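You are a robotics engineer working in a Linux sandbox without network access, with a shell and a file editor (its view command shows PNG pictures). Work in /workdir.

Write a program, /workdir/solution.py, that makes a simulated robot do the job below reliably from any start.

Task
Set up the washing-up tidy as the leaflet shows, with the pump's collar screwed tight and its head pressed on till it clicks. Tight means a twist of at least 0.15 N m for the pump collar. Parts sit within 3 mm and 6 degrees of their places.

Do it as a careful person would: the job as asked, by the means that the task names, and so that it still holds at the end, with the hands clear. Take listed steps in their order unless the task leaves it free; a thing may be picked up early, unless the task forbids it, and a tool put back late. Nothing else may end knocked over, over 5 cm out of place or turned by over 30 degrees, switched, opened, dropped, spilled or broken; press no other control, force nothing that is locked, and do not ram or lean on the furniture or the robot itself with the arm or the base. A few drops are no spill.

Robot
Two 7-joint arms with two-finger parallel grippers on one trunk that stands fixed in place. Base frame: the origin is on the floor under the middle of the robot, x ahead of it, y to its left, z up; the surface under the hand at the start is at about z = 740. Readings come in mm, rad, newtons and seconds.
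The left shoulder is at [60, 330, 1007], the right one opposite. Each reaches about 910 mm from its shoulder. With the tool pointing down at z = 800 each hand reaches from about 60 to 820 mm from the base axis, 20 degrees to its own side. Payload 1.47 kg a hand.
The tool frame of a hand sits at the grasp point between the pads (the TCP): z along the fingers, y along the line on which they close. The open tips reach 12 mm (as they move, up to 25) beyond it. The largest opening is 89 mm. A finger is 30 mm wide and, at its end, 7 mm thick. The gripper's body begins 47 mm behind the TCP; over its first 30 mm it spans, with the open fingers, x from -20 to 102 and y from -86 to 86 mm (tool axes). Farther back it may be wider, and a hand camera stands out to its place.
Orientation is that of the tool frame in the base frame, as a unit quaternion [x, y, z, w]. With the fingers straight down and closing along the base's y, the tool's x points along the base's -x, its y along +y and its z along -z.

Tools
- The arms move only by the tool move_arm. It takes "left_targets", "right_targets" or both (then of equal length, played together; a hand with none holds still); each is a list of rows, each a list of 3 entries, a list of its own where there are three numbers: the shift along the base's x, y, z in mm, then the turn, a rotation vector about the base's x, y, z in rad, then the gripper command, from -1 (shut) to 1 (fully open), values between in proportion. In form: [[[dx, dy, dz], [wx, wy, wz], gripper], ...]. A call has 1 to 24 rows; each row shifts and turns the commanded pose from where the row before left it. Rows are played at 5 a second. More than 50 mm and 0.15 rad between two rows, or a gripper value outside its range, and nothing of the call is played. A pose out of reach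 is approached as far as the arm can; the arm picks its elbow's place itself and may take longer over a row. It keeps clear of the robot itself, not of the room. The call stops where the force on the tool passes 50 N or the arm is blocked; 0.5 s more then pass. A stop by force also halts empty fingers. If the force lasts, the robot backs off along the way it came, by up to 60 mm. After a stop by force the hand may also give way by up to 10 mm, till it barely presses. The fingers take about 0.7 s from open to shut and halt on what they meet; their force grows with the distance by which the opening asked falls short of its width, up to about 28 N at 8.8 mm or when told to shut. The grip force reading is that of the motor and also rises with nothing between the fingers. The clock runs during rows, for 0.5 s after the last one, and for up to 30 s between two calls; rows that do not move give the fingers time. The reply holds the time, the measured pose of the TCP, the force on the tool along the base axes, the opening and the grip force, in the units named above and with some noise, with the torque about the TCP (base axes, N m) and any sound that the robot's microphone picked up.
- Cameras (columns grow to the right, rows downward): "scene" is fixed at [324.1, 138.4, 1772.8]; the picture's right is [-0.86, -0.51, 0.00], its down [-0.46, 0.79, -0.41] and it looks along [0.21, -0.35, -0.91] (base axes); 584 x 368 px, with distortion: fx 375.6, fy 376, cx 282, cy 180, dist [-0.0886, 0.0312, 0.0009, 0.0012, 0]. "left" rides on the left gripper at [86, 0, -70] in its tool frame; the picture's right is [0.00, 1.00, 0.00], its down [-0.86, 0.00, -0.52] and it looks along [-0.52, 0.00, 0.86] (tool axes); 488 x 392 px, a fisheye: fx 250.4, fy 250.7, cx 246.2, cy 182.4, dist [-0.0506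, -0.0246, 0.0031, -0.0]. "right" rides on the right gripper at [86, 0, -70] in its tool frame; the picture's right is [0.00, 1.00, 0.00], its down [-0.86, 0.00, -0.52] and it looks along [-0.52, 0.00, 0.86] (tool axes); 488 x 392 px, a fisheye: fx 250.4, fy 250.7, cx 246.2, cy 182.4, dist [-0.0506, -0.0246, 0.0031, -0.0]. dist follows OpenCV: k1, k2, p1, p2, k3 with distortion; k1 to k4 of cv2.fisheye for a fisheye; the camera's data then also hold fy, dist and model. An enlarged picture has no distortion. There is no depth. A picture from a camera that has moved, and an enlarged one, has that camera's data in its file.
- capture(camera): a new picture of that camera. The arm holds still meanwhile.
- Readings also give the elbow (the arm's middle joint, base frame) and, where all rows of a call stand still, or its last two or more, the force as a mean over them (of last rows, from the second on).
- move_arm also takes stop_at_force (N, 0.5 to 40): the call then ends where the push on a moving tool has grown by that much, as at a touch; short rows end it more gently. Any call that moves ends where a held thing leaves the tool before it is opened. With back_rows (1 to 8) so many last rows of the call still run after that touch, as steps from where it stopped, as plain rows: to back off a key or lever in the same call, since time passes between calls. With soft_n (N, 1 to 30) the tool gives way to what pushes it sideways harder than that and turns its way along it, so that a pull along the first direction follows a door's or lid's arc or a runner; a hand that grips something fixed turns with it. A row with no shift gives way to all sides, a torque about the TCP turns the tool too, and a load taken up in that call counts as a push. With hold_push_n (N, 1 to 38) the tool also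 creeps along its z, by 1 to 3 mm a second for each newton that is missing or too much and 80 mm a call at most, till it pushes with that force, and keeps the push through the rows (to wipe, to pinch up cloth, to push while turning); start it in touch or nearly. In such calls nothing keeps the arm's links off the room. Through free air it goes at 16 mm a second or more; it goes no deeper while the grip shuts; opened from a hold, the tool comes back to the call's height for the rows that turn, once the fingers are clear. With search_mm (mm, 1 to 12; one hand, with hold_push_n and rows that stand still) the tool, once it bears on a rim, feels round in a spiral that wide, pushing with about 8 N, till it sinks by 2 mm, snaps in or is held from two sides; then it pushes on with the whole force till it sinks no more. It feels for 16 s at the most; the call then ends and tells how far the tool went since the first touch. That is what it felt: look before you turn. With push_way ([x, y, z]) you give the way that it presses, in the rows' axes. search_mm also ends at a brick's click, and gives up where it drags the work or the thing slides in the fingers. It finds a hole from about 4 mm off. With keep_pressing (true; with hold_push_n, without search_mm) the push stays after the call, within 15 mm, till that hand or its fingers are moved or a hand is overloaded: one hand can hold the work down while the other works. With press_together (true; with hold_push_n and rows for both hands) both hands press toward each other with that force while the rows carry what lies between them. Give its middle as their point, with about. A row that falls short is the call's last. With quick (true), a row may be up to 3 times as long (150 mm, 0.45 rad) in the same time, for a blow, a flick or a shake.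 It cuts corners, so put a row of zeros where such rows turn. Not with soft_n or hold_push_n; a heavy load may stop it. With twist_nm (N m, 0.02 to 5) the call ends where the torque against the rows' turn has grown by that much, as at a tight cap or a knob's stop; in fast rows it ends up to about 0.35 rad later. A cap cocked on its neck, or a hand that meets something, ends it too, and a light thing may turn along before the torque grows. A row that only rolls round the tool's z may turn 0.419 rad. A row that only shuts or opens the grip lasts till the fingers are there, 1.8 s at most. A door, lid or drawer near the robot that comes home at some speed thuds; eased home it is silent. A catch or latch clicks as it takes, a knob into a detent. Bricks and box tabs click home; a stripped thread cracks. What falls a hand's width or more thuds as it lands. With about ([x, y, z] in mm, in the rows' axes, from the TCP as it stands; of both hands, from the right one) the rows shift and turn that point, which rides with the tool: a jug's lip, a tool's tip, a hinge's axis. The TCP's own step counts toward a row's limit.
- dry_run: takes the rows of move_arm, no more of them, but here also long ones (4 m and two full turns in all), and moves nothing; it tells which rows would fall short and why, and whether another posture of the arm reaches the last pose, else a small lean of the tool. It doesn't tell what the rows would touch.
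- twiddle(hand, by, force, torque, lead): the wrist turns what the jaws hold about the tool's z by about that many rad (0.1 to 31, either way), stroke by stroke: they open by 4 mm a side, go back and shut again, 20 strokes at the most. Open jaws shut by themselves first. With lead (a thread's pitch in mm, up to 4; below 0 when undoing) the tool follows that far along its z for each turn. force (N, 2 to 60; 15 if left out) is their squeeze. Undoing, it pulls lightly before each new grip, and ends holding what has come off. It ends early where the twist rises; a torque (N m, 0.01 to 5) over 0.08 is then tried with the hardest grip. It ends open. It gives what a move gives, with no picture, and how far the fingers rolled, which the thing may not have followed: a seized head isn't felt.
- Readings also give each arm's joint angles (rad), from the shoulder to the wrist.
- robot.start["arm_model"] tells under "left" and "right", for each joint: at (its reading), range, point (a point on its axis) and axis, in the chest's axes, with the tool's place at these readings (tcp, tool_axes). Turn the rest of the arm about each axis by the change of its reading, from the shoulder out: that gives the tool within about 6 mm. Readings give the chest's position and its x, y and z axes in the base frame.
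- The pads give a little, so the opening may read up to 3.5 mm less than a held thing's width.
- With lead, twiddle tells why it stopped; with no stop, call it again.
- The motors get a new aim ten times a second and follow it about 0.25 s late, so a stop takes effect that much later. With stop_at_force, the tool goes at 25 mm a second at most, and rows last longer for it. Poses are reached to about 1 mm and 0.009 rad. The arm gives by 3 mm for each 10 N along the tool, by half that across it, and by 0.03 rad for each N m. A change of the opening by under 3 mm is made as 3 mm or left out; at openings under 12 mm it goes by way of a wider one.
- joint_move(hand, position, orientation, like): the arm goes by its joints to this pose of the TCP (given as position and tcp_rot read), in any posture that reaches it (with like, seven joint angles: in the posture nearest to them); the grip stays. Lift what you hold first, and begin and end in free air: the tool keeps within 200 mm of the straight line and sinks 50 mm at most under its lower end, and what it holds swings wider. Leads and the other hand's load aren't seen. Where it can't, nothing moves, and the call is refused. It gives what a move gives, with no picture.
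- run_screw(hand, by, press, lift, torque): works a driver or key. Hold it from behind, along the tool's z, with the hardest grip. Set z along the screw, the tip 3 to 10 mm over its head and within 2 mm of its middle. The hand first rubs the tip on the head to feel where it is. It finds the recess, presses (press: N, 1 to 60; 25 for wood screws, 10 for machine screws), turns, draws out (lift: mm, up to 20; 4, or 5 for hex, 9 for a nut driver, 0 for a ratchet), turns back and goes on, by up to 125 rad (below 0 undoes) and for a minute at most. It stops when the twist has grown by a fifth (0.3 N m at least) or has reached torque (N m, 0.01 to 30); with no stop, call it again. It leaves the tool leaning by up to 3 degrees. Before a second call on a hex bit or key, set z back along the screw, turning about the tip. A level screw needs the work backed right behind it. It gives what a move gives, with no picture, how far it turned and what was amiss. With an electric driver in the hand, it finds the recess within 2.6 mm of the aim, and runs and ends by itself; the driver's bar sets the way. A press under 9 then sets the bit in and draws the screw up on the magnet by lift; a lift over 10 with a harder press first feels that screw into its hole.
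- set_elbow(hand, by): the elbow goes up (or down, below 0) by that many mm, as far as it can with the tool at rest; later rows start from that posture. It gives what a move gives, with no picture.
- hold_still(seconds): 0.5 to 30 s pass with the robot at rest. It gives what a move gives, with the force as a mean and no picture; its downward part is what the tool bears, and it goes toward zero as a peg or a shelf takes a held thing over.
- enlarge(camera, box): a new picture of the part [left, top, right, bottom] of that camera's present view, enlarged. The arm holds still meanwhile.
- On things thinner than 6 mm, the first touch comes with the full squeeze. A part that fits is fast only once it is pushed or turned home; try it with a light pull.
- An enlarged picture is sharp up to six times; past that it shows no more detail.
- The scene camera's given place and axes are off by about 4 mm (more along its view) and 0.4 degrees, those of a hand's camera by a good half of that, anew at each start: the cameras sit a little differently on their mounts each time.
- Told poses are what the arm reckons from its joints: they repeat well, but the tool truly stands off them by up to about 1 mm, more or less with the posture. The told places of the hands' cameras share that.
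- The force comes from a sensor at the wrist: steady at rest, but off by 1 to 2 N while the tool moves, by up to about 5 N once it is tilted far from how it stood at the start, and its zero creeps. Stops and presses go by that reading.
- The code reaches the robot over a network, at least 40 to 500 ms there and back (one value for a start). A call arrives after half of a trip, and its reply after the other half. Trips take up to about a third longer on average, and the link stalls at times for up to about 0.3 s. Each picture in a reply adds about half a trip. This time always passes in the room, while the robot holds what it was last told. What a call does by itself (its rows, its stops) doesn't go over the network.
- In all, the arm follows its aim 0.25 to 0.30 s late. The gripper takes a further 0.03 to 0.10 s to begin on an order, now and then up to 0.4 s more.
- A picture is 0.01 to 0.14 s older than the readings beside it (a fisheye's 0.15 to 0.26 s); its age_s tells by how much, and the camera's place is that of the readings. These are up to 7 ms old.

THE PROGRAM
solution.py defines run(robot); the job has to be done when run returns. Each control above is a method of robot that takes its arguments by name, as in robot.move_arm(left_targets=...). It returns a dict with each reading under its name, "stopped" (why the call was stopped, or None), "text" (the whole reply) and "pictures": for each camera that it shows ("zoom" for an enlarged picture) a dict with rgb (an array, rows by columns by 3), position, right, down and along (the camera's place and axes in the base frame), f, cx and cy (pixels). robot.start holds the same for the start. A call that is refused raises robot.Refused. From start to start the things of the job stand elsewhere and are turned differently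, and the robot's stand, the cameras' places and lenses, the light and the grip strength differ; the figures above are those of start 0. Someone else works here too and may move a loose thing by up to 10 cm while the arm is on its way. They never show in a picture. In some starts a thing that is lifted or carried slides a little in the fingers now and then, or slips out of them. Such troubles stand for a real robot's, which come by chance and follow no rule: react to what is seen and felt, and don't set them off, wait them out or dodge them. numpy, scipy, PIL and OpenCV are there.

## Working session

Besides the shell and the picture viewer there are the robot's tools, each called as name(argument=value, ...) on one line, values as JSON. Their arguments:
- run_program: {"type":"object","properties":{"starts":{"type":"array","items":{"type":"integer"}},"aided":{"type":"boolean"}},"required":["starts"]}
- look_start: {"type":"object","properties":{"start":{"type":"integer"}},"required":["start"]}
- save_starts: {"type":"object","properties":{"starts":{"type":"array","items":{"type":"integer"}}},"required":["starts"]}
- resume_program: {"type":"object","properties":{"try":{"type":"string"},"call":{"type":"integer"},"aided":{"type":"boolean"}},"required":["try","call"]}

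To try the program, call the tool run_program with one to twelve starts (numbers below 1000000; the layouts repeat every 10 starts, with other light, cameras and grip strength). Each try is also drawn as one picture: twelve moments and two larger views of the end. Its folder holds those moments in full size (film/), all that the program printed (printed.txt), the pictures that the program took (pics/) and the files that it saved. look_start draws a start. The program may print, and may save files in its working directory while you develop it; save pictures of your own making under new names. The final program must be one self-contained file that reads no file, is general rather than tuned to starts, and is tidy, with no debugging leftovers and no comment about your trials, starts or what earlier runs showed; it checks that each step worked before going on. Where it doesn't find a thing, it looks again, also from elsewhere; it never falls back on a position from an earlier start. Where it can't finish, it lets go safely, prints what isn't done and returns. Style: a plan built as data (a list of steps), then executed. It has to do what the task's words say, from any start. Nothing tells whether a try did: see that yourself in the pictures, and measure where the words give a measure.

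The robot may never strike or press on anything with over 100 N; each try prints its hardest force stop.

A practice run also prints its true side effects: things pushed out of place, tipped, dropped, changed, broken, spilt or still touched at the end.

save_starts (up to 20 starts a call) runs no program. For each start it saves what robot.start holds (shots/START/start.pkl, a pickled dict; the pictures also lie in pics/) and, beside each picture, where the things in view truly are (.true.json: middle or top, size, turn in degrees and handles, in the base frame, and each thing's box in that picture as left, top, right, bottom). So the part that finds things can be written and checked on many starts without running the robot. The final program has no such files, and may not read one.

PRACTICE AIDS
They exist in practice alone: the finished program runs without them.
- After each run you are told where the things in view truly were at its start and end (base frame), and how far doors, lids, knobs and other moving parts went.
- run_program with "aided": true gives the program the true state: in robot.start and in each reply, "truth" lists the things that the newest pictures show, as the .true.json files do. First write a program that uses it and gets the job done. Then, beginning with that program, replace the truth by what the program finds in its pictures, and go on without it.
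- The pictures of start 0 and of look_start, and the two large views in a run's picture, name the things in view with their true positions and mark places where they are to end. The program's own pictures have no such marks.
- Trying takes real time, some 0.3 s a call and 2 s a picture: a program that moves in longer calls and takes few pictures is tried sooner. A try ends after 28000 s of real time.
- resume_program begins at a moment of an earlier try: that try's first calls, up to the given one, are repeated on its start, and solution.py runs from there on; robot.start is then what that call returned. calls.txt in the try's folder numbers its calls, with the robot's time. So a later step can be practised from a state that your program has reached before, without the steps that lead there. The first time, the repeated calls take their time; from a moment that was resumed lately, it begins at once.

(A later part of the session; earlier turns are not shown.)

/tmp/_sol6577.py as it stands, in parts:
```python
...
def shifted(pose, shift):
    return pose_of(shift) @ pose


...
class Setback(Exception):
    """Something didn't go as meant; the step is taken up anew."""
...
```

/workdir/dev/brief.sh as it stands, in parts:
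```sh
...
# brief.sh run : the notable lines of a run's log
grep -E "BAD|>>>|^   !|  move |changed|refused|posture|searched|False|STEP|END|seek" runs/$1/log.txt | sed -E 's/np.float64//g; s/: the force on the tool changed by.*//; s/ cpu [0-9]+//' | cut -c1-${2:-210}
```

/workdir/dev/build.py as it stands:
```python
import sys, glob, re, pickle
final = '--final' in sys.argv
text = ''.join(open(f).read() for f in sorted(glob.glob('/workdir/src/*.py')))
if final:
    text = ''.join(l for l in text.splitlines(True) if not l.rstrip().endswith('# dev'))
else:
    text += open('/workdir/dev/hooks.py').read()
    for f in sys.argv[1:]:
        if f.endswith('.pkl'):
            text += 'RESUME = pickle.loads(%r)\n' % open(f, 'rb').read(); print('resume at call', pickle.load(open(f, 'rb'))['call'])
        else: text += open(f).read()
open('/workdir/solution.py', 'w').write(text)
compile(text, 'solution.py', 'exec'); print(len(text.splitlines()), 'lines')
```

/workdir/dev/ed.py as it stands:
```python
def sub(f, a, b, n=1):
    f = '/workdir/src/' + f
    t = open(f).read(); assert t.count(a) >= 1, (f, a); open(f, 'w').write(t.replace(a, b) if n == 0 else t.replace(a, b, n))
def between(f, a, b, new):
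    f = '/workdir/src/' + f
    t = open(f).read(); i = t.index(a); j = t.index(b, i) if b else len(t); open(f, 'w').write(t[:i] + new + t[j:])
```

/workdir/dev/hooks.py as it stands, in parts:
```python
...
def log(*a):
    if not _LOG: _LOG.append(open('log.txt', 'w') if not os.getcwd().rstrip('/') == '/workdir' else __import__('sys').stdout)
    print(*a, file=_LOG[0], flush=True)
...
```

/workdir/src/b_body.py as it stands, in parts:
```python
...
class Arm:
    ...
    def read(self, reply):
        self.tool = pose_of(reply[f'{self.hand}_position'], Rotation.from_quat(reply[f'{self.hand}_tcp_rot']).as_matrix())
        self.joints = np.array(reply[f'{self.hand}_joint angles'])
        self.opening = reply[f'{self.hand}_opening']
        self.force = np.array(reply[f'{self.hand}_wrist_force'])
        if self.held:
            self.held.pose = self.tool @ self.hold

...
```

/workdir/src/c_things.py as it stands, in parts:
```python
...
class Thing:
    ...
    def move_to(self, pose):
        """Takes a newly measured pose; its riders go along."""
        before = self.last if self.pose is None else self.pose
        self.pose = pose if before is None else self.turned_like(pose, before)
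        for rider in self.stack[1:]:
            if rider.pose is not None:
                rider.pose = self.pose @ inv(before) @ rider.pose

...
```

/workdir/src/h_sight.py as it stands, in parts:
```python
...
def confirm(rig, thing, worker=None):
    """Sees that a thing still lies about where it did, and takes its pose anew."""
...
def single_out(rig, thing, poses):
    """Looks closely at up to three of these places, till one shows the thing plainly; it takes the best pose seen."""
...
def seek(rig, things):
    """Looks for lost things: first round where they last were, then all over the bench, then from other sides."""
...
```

```bash
cd /workdir; grep -E "STEP|SHIFT|>>>|False|BAD|seek|^   !" runs/034_start43/log.txt | cut -c1-150 | sed -E 's/: the force on the tool changed by.*//; s/  +/ /g' | head -70
```

```text
STEP 1 set the sponge cradle into the middle pocket call 101 t 165.7 cpu 1
 SHIFT tray belief [20 70 0]
 [3] BAD tray mid [580.9 27.6 767. ] tilt 0.0 yaw -90.3 score 0.15 [0.24 0.11] share [0.17 0.28] moved 5.9 
>>> set the sponge cradle into the middle pocket: the tray is not seen where it should be
 seek tray [([561.0, -40.0, 762.0], 0.49)]
 seek sponge cradle [([428.0, -82.0, 767.0], 0.31), ([433.0, -86.0, 771.0], 0.22), ([437.0, -79.0, 766.0], 0.21)]
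STEP 2 set the brush dish into the round pocket call 185 t 296.4 cpu 25
STEP 3 stand the brush in its dish call 215 t 341.3 cpu 36
STEP 4 stand the flask in the square pocket call 245 t 390.7 cpu 46
 SHIFT tray belief [-30 -60 0]
 [27] BAD tray mid [528.9 -98. 763.9] tilt 0.0 yaw -91.1 score 0.23 [0.16 0.31] share [0.15 0.2 ] moved 1.8 
>>> stand the flask in the square pocket: the tray is not seen where it should be
 seek tray [([558.0, -61.0, 762.0], 0.34)]
 seek flask [([538.0, 179.0, 811.0], 0.57)]
STEP 5 hang the pump barrel in the flask call 328 t 527.3 cpu 69
 [36] BAD pump barrel mid [650.5 146.8 826.2] tilt 3.6 yaw -88.9 score 0.11 [0.1 0.13] share [0.84 0.89] moved 1.4 {t4 s0.11 g-57 c0.69 | t101 s0.1
>>> hang the pump barrel in the flask: the pump barrel is not where it was
 seek pump barrel [([761.0, -38.0, 821.0], 0.17), ([721.0, 17.0, 757.0], 0.17), ([721.0, 39.0, 759.0], 0.16)]
 [37] BAD pump barrel mid [757.3 -36.8 819.8] tilt 114.7 yaw 92.1 score 0.12 [0.16 0.08] share [0.98 1. ] moved -1.0 {t115 s0.12 g-76 c0.74 | t84 s
 [38] BAD pump barrel mid [721. 19.1 764.5] tilt 84.5 yaw -89.8 score 0.21 [0.19 0.23] share [0.87 0.84] moved -1.0 {t84 s0.21 g-5 c0.51 | t84 s0.
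 [39] BAD pump barrel mid [762.2 -39.6 894. ] tilt 93.9 yaw -23.6 score 0.10 [0.1 0.1] share [0.98 0.98] moved -1.0 {t94 s0.10 g-89 c0.67 | t92 s0.1
 seek pump barrel [([732.0, -337.0, 750.0], 0.19), ([731.0, -343.0, 751.0], 0.17), ([765.0, -152.0, 750.0], 0.15)]
 [42] BAD pump barrel mid [ 730.1 -340.4 751.1] tilt 89.9 yaw 90.1 score 0.27 [0.22 0.32] share [0.91 0.91] moved -1.0 {t90 s0.27 g38 c0.87 | t77 s
 [43] BAD pump barrel mid [ 772.3 -146.9 749.5] tilt 84.5 yaw -179.9 score 0.17 [0.2 0.15] share [0.91 0.96] moved -1.0 {t84 s0.17 g-34 c0.97 | t8
 [44] BAD pump barrel mid [ 776.5 -318.6 757.4] tilt 84.5 yaw -89.2 score 0.25 [0.25 0.26] share [0.93 0.98] moved -1.0 {t85 s0.25 g24 c0.92 | t54 
 seek pump barrel [([645.0, 126.0, 822.0], 0.29), ([783.0, -318.0, 761.0], 0.2), ([854.0, -99.0, 757.0], 0.18)]
STEP 6 screw the collar on tight call 446 t 710.8 cpu 111
 SHIFT tray belief [40 60 0]
 [58] BAD pump barrel mid [600.5 79.3 842.8] tilt 0.0 yaw 17.4 score 0.12 [0.09 0.15] share [0.51 0.68] moved 5.5 
>>> screw the collar on tight: the pump barrel is not seen where it should be
 seek pump barrel [([723.0, 149.0, 752.0], 0.19), ([760.0, -68.0, 752.0], 0.18), ([756.0, -105.0, 761.0], 0.18)]
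 [59] BAD pump barrel mid [721.5 149.2 755. ] tilt 84.5 yaw -80.3 score 0.14 [0.1 0.17] share [0.97 0.99] moved -1.0 {t84 s0.14 g-56 c0.89 | t84 s0
 [60] BAD pump barrel mid [757.8 -65.2 749.5] tilt 84.5 yaw -151.8 score 0.13 [0.12 0.14] share [1. 1.] moved -1.0 {t85 s0.13 g-62 c0.98 | t149 s0.1
 [61] BAD pump barrel mid [ 758.7 -106.6 757.9] tilt 84.5 yaw -14.5 score 0.14 [0.16 0.13] share [1. 1.] moved -1.0 {t84 s0.14 g-50 c0.98 | t135 s0
 seek pump barrel [([896.0, -100.0, 757.0], 0.2), ([876.0, -100.0, 756.0], 0.2), ([884.0, -101.0, 750.0], 0.19)]
 [64] BAD pump barrel mid [ 913.1 -103.8 749.5] tilt 84.5 yaw 89.1 score 0.18 [0.18 0.19] share [1. 1.] moved -1.0 {t84 s0.18 g-31 c0.98 | t84 s0.1
 [65] BAD pump barrel mid [ 775.5 -204.5 749.6] tilt 84.5 yaw -165.9 score 0.15 [0.11 0.19] share [0.78 0.85] moved -1.0 {t85 s0.15 g-35 c0.97 | t8
 [66] BAD pump barrel mid [722.1 138.3 750. ] tilt 84.5 yaw -79.0 score 0.16 [0.14 0.19] share [0.89 0.85] moved -1.0 {t84 s0.16 g-35 c0.89 | t85 s0
 seek pump barrel [([724.0, 149.0, 750.0], 0.15), ([719.0, 84.0, 757.0], 0.15), ([726.0, 128.0, 749.0], 0.15)]
 [69] BAD pump barrel mid [723.2 147. 759.1] tilt 84.5 yaw -75.9 score 0.15 [0.13 0.16] share [0.96 1. ] moved -1.0 {t84 s0.15 g-50 c0.87 | t80 s0
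 [70] BAD pump barrel mid [719.4 82.7 755.5] tilt 84.5 yaw 91.5 score 0.20 [0.24 0.17] share [1. 1.] moved -1.0 {t84 s0.20 g-12 c0.82 | t85 s0.17 g
 [71] BAD pump barrel mid [723.5 65.9 751.5] tilt 84.5 yaw 82.3 score 0.17 [0.15 0.2 ] share [0.88 0.92] moved -1.0 {t84 s0.17 g-30 c0.82 | t85 s0.
 seek pump barrel [([867.0, -98.0, 750.0], 0.17), ([725.0, 148.0, 750.0], 0.15), ([888.0, -99.0, 750.0], 0.15)]
 [74] BAD pump barrel mid [ 865.9 -100.8 749.6] tilt 84.6 yaw 4.4 score 0.18 [0.23 0.14] share [1. 1.] moved -1.0 {t85 s0.18 g-29 c0.98 | t84 s0.20
 [75] BAD pump barrel mid [724.2 136.5 749.6] tilt 84.5 yaw -81.6 score 0.18 [0.15 0.21] share [0.96 0.96] moved -1.0 {t84 s0.18 g-26 c0.93 | t85 s0
 [76] BAD pump barrel mid [ 795.5 -104. 750. ] tilt 88.9 yaw 103.9 score 0.17 [0.18 0.17] share [0.99 0.98] moved -1.0 {t89 s0.17 g-33 c0.95 | t68
>>> screw the collar on tight: the pump barrel is not to be found
 seek pump barrel [([508.0, -74.0, 761.0], 0.15), ([773.0, -82.0, 774.0], 0.15), ([525.0, -37.0, 782.0], 0.15)]
 [77] BAD pump barrel mid [502.7 -67.6 771. ] tilt 84.5 yaw 86.4 score 0.14 [0.14 0.14] share [1. 1.] moved -1.0 {t84 s0.14 g-58 c0.52 | t114 s0.13 
 [78] BAD pump barrel mid [776.9 -85.1 778.1] tilt 62.4 yaw -90.9 score 0.11 [0.14 0.08] share [1. 1.] moved -1.0 {t62 s0.11 g-74 c0.97 | t7 s0.19 g
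 [79] BAD pump barrel mid [525.2 -42. 782.2] tilt 111.5 yaw 129.4 score 0.18 [0.18 0.18] share [1. 1.] moved -1.0 {t112 s0.18 g-28 c0.20 | t84 s0.1
 seek pump barrel [([893.0, -97.0, 758.0], 0.22), ([874.0, -98.0, 752.0], 0.2), ([777.0, -404.0, 758.0], 0.19)]
 [82] BAD pump barrel mid [899.2 -97.2 753.1] tilt 84.5 yaw 7.5 score 0.18 [0.23 0.14] share [1. 1.] moved -1.0 {t85 s0.18 g-29 c0.99 | t85 s0.17 g-
 [83] BAD pump barrel mid [ 781.4 -411.6 759.5] tilt 84.5 yaw -159.1 score 0.25 [0.34 0.2 ] share [0.58 0.69] moved -1.0 {t85 s0.25 g17 c0.77 | t85
 [84] BAD pump barrel mid [ 506.5 -125.5 759.1] tilt 84.5 yaw -155.0 score 0.19 [0.25 0.13] share [1. 1.] moved -1.0 {t85 s0.19 g-22 c0.22 | t91 s0
 seek pump barrel [([884.0, -98.0, 751.0], 0.2), ([866.0, -96.0, 751.0], 0.16), ([766.0, -476.0, 750.0], 0.15)]
 [87] BAD pump barrel mid [ 883.8 -101.5 749.5] tilt 84.5 yaw 5.0 score 0.18 [0.26 0.12] share [1. 1.] moved -1.0 {t84 s0.18 g-26 c0.98 | t85 s0.22
 [88] BAD pump barrel mid [ 772.9 -480.8 753.4] tilt 92.3 yaw 35.0 score 0.26 [0.17 0.34] share [0.76 0.89] moved -1.0 {t92 s0.26 g31 c0.98 | t88 s
 [89] BAD pump barrel mid [ 836.7 -103.3 757. ] tilt 84.5 yaw 179.2 score 0.21 [0.26 0.07] share [0.95 0.28] moved -1.0 {t84 s0.21 g-1 c0.97 | t108
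 seek pump barrel [([769.0, -489.0, 750.0], 0.17), ([772.0, -447.0, 754.0], 0.17), ([854.0, -97.0, 751.0], 0.17)]
 [92] BAD pump barrel mid [ 772.2 -490.6 750.6] tilt 87.3 yaw -24.6 score 0.23 [0.19 0.27] share [0.95 1. ] moved -1.0 {t87 s0.23 g9 c0.97 | t85 s
 [93] BAD pump barrel mid [ 769.8 -448. 760.7] tilt 84.5 yaw -21.6 score 0.28 [0.26 0.32] share [1. 1.] moved -1.0 {t84 s0.28 g52 c0.90 | t85 s0.2
 [94] BAD pump barrel mid [ 854.7 -103.7 749.6] tilt 84.5 yaw 3.7 score 0.21 [0.24 0.18] share [0.99 0.77] moved -1.0 {t84 s0.21 g-1 c0.98 | t85 s0
>>> screw the collar on tight: the pump barrel is not to be found
 seek pump barrel [([725.0, 151.0, 750.0], 0.18), ([535.0, 11.0, 796.0], 0.17), ([763.0, 132.0, 752.0], 0.16)]
 [95] BAD pump barrel mid [719.9 146.9 751.4] tilt 84.5 yaw -148.7 score 0.13 [0.12 0.14] share [0.88 0.83] moved -1.0 {t84 s0.13 g-51 c0.82 | t84 s
 [96] BAD pump barrel mid [532.3 18. 788.3] tilt 104.7 yaw -48.6 score 0.14 [0.12 0.17] share [0.97 0.93] moved -1.0 {t105 s0.14 g-48 c0.84 | t31 
 [97] BAD pump barrel mid [762.3 129.5 749.5] tilt 84.5 yaw 140.7 score 0.09 [0.11 0.08] share [1. 1.] moved -1.0 {t85 s0.09 g-97 c0.96 | t80 s0.11 
 seek pump barrel [([779.0, -211.0, 772.0], 0.19), ([865.0, -100.0, 754.0], 0.18), ([774.0, -292.0, 752.0], 0.17)]
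 [100] BAD pump barrel mid [ 779.9 -217.7 767.2] tilt 69.6 yaw 71.4 score 0.21 [0.24 0.19] share [1. 1.] moved -1.0 {t70 s0.21 g-5 c0.94 | t77 s0.2
```

```bash
cd /workdir; for d in runs/0*; do [ -f $d/printed.txt ] && grep -H -E "not where it was|not seen where|slipped" $d/printed.txt | head -3; done | sed -E 's/runs.//; s/.printed.txt.*: the / /' | grep -v "^034\|^033" | cut -c1-90; grep -h "changed" runs/0{16,17,18,19,20,21,29}_*/log.txt | grep -v "force on" | awk '{print}' | cut -c1-70 | head -20
```

```text
017_start3 pump head slipped out of the fingers
018_start3 sponge cradle is not where it was
019_start25 palm brush is not where it was
019_start25 cloth rail slipped out of the fingers
020_start21 sponge cradle is not where it was
020_start21 cloth rail is not where it was
020_start21 cloth rail is not where it was
020_start28 pump head slipped out of the fingers
020_start28 pump head slipped out of the fingers
021_start34 cloth rail slipped out of the fingers
021_start38 cloth rail is not where it was
021_start38 cloth rail is not where it was
021_start39 sponge cradle is not where it was
029_start42 pump head is not where it was
029_start45 brush dish slipped out of the fingers
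029_start47 flask slipped out of the fingers
029_start49 sponge cradle is not where it was
032_start44 cloth rail slipped out of the fingers
   changed [-4.32 -3.33 -1.    0.   -0.   -0.01]
   changed [-0.33 -0.44 -1.66  0.28  0.3  -3.11]
   changed [51.36 17.58 -1.38 -0.    0.    1.11]
   changed [-6.39  2.46  0.3  -0.    0.   -0.  ]
   changed [-14.91 -18.93  25.82   1.75   0.1    2.19]
   changed [  1.13   4.85 -11.52   0.06  -0.     0.  ]
   changed [ 0.38 -0.41  8.13 -0.07 -0.01 -0.  ]
   changed [ 0.27 -5.76  3.98  0.01  0.   -0.  ]
   changed [-1.69 33.08  0.43  0.07  0.05  0.68]
   changed [ 1.45 -0.87 -5.07  0.    0.    0.04]
   changed [22.66  5.17 -6.48  0.09 -0.26  0.41]
   changed [ 19.84   9.41 -19.26  -0.84   1.86   0.04]
   changed [-23.59  22.06 -21.21  -1.23  -1.31  -0.38]
   changed [-1.53  5.8  -4.57 -0.01  0.01  0.  ]
   changed [ 1.79 -0.94  5.3   0.01 -0.   -0.  ]
   changed [-3.03  1.64 -5.91 -0.01 -0.01  0.01]
   changed [ 3.57 -5.53 -2.69  0.    0.01 -0.  ]
   changed [-4.72  4.26 -0.57 -0.   -0.02  0.  ]
```

```bash
cd /workdir; cat > /tmp/e.py <<'E'
exec(open('/workdir/dev/ed.py').read())
between('h_sight.py', 'def need(rig, *things):', 'def overview', '''def trace(rig, seat):
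    """Looks for a lost part in its seat, wherever that is by now; one that is covered by others is taken to be there."""
    if seat.base.pose is not None:
        with suppress(Setback):
            confirm(rig, seat.base)
    need(rig, seat.base, seat.frame)
    if seat.part.riders:
        seat.part.move_to(seat.pose)
    else:
        single_out(rig, seat.part, [seat.pose])


def need(rig, *things):
    """Makes sure that the poses of these things are known."""
    for thing in things:
        for seat in vars(rig.seats).values():
            if thing.pose is None and seat.part is thing and thing in seat.base.riders:
                trace(rig, seat)
        if thing.pose is None:
            seek(rig, [thing])
        if thing.pose is None:
            raise Setback(f'the {thing.name} is not to be found')


''')
E
python3 /tmp/e.py; cat > dev/x_tray.py <<'E'

SHIFTS = {'pump collar': (40, 60), 'pump head': (-30, 50), 'cloth rail': (30, 40)}
_put_in = put_in
def put_in(rig, seat, move):
    if seat.part.name in SHIFTS:
        s = np.append(SHIFTS.pop(seat.part.name), 0); log('   SHIFT tray belief', s)
        rig.things.tray.move_to(shifted(rig.things.tray.pose, s)); move.end = shifted(move.end, s)
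    _put_in(rig, seat, move)
E
python3 dev/build.py dev/x_tray.py runs/029_start43/state6.pkl; sed -n '/^class Relief/,$p' src/e_search.py | sed -n '/^class Search/,$p'
```

```text
resume at call 253
2233 lines
class Search:
    """Seeks a thing that lies still among other things, in some views."""

    def __init__(self, thing, views, others):
        self.thing, self.views, self.bodies = thing, views, [(other.mesh, other.pose) for other in others]
        self.evidence = [Evidence(view, thing, others) for view in views]
        self.relief = Relief(other for other in others if other not in thing.stack)

    def rate(self, poses, blur):
        """How well the pictures bear out each pose by its edges, and by its colour."""
        met, edges, tinted, faces = sum(each.tally(poses, blur) for each in self.evidence)
        return met / (edges + 0.35), tinted / (faces + 0.02)

    def merits(self, poses, blur):
        edges, colour = self.rate(poses, blur)
        return edges * (0.15 + colour) * self.relief.admits(self.thing, poses)

    def scatter(self, rest, area, count):
        """Poses like `rest`, some of them leaning, strewn over those spots of an area that look promising."""
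        spots = np.column_stack([CHANCE.uniform(*area, (6 * count, 2)), np.zeros(6 * count)])
        spots[:, 2] = self.relief.heights[self.relief.cells(spots)]
        appeal, shown = np.sum([each.appeal(spots + carry(rest, self.thing.mesh.middle)) for each in self.evidence], axis=0)
        odds = (appeal / (shown + 0.5)) ** 2 + 1e-9
        leaning = CHANCE.random((count, 1)) < (0.3 if self.thing.pinches else 0)
        axes = rot(CHANCE.normal(size=(count, 3)) * (0.4, 0.4, 0) * leaning) @ rot(np.outer(CHANCE.uniform(*self.thing.headings, count), Z))
        return pose_of(CHANCE.choice(spots, count, p=odds / odds.sum()), axes) @ rest

    def climb(self, poses, litter=14):
        """Improves the best of many poses by trial; gives (merit, pose) pairs."""
        thing, middle, radius = self.thing, self.thing.mesh.middle, self.thing.mesh.radius
        blur, broods = max(4.5, 0.09 * radius), poses[:, None]
        for keep in np.geomspace(len(poses) / 40, 20, 6).astype(int):
            broods = self.relief.settle(thing, broods.reshape(-1, 4, 4)).reshape(broods.shape)
            merits = self.merits(broods.reshape(-1, 4, 4), blur).reshape(broods.shape[:2])
            best = np.argsort(-merits.max(axis=1))[:keep]
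            parents, merits = broods[best, merits.argmax(axis=1)[best]], merits.max(axis=1)[best]
            blur = max(0.75 * blur, 1.5)
            steps = CHANCE.normal(size=(keep, litter, 6)) * blur * CHANCE.uniform(0.2, 1.3, (keep, litter, 1))
            steps[:, 0] = 0
            turns = rot(steps[..., 3:].reshape(-1, 3) * (1 if thing.pinches else Z) / radius).reshape(keep, litter, 3, 3)
            broods = pose_of(carry(parents, middle[None]) + steps[..., :3], turns @ parents[:, None, :3, :3]) @ pose_of(-middle)
        return list(zip(merits, parents))

    def candidates(self, area, homes=(), count=12000):
        """The likeliest poses in an area or among those of the homes, the best first."""
        found = [max(zip(1.6 * self.merits(poses, 2.0), poses), key=itemgetter(0)) for poses in homes]
        for rest in self.thing.rests:
            for merit, pose in self.climb(self.scatter(rest, area, count)):
                spot = carry(pose, self.thing.mesh.middle)[:2]
                if length(spot - np.clip(spot, *area)) < 30:
                    found.append((merit, pose))
        found.sort(key=itemgetter(0), reverse=True)
        distinct, alike = [], 0.04 * self.thing.mesh.radius + 1.2
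        for merit, pose in found:
            if merit > max(0.5 * found[0][0], 0.05) and all(self.thing.apart(pose, other) > alike for other in distinct):
                distinct.append(pose)
                MERITS[id(pose)] = merit  # dev
        return distinct

    def refine(self, pose):
        """Fits the thing from this pose; it is taken to lie level on what is under it unless the pictures speak against that."""
        thing = self.thing
        free = Guess(thing, pose, LOOSE, ground=self.relief.ground) if thing.pinches else Guess(thing, pose, 2 * LEVEL)
        fit([free], self.views, self.bodies, WIDE + FINE)
        ups = (np.array(thing.rests)[:, None] @ spins(thing.sides))[..., 2, :3].reshape(-1, 3) @ free.pose[:3, :3].T
        up = ups[np.argmax(ups[:, 2])]
        if angle_between(up, Z) > 16 * DEG:
            return free
        flat = twisted(free.pose, np.hstack([np.zeros(3), turn_onto(up, Z)]), free.middle)
        settled = self.relief.settle(thing, flat[None])[0]
        level = Guess(thing, settled, GROUNDED) if abs(settled[2, 3] - flat[2, 3]) < 4 else Guess(thing, flat, LEVEL)
        fit([level], self.views, self.bodies, WIDE[-1:] + FINE)
        return level if level.score > 0.88 * free.score else free

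    def convinces(self, guess):
        """Whether a fit has the thing's edges and colour, in a place where it can be."""
        doubted = self.thing.wiry and (guess.scores < SURE)[guess.shares > 0.5].any()
        return (guess.score > SURE and not doubted and self.relief.admits(self.thing, guess.pose)
                and self.rate(guess.pose[None], 2.0)[1][0] > 0.3)

    def best(self, poses):
        """The best fit from any of these poses, an upright one being preferred; None if none is convincing."""
        guesses = [self.refine(pose) for pose in poses]
        for guess in guesses: note(self, guess)  # dev
        best = max(filter(self.convinces, guesses), key=lambda guess: guess.gain * (1 + 0.15 * guess.pose[2, 2]), default=None)
        best = best and refit(best, self.views, self.bodies)
        if guesses: show(best or guesses[0], self.views, self.bodies, best is None)  # dev
        return best
```

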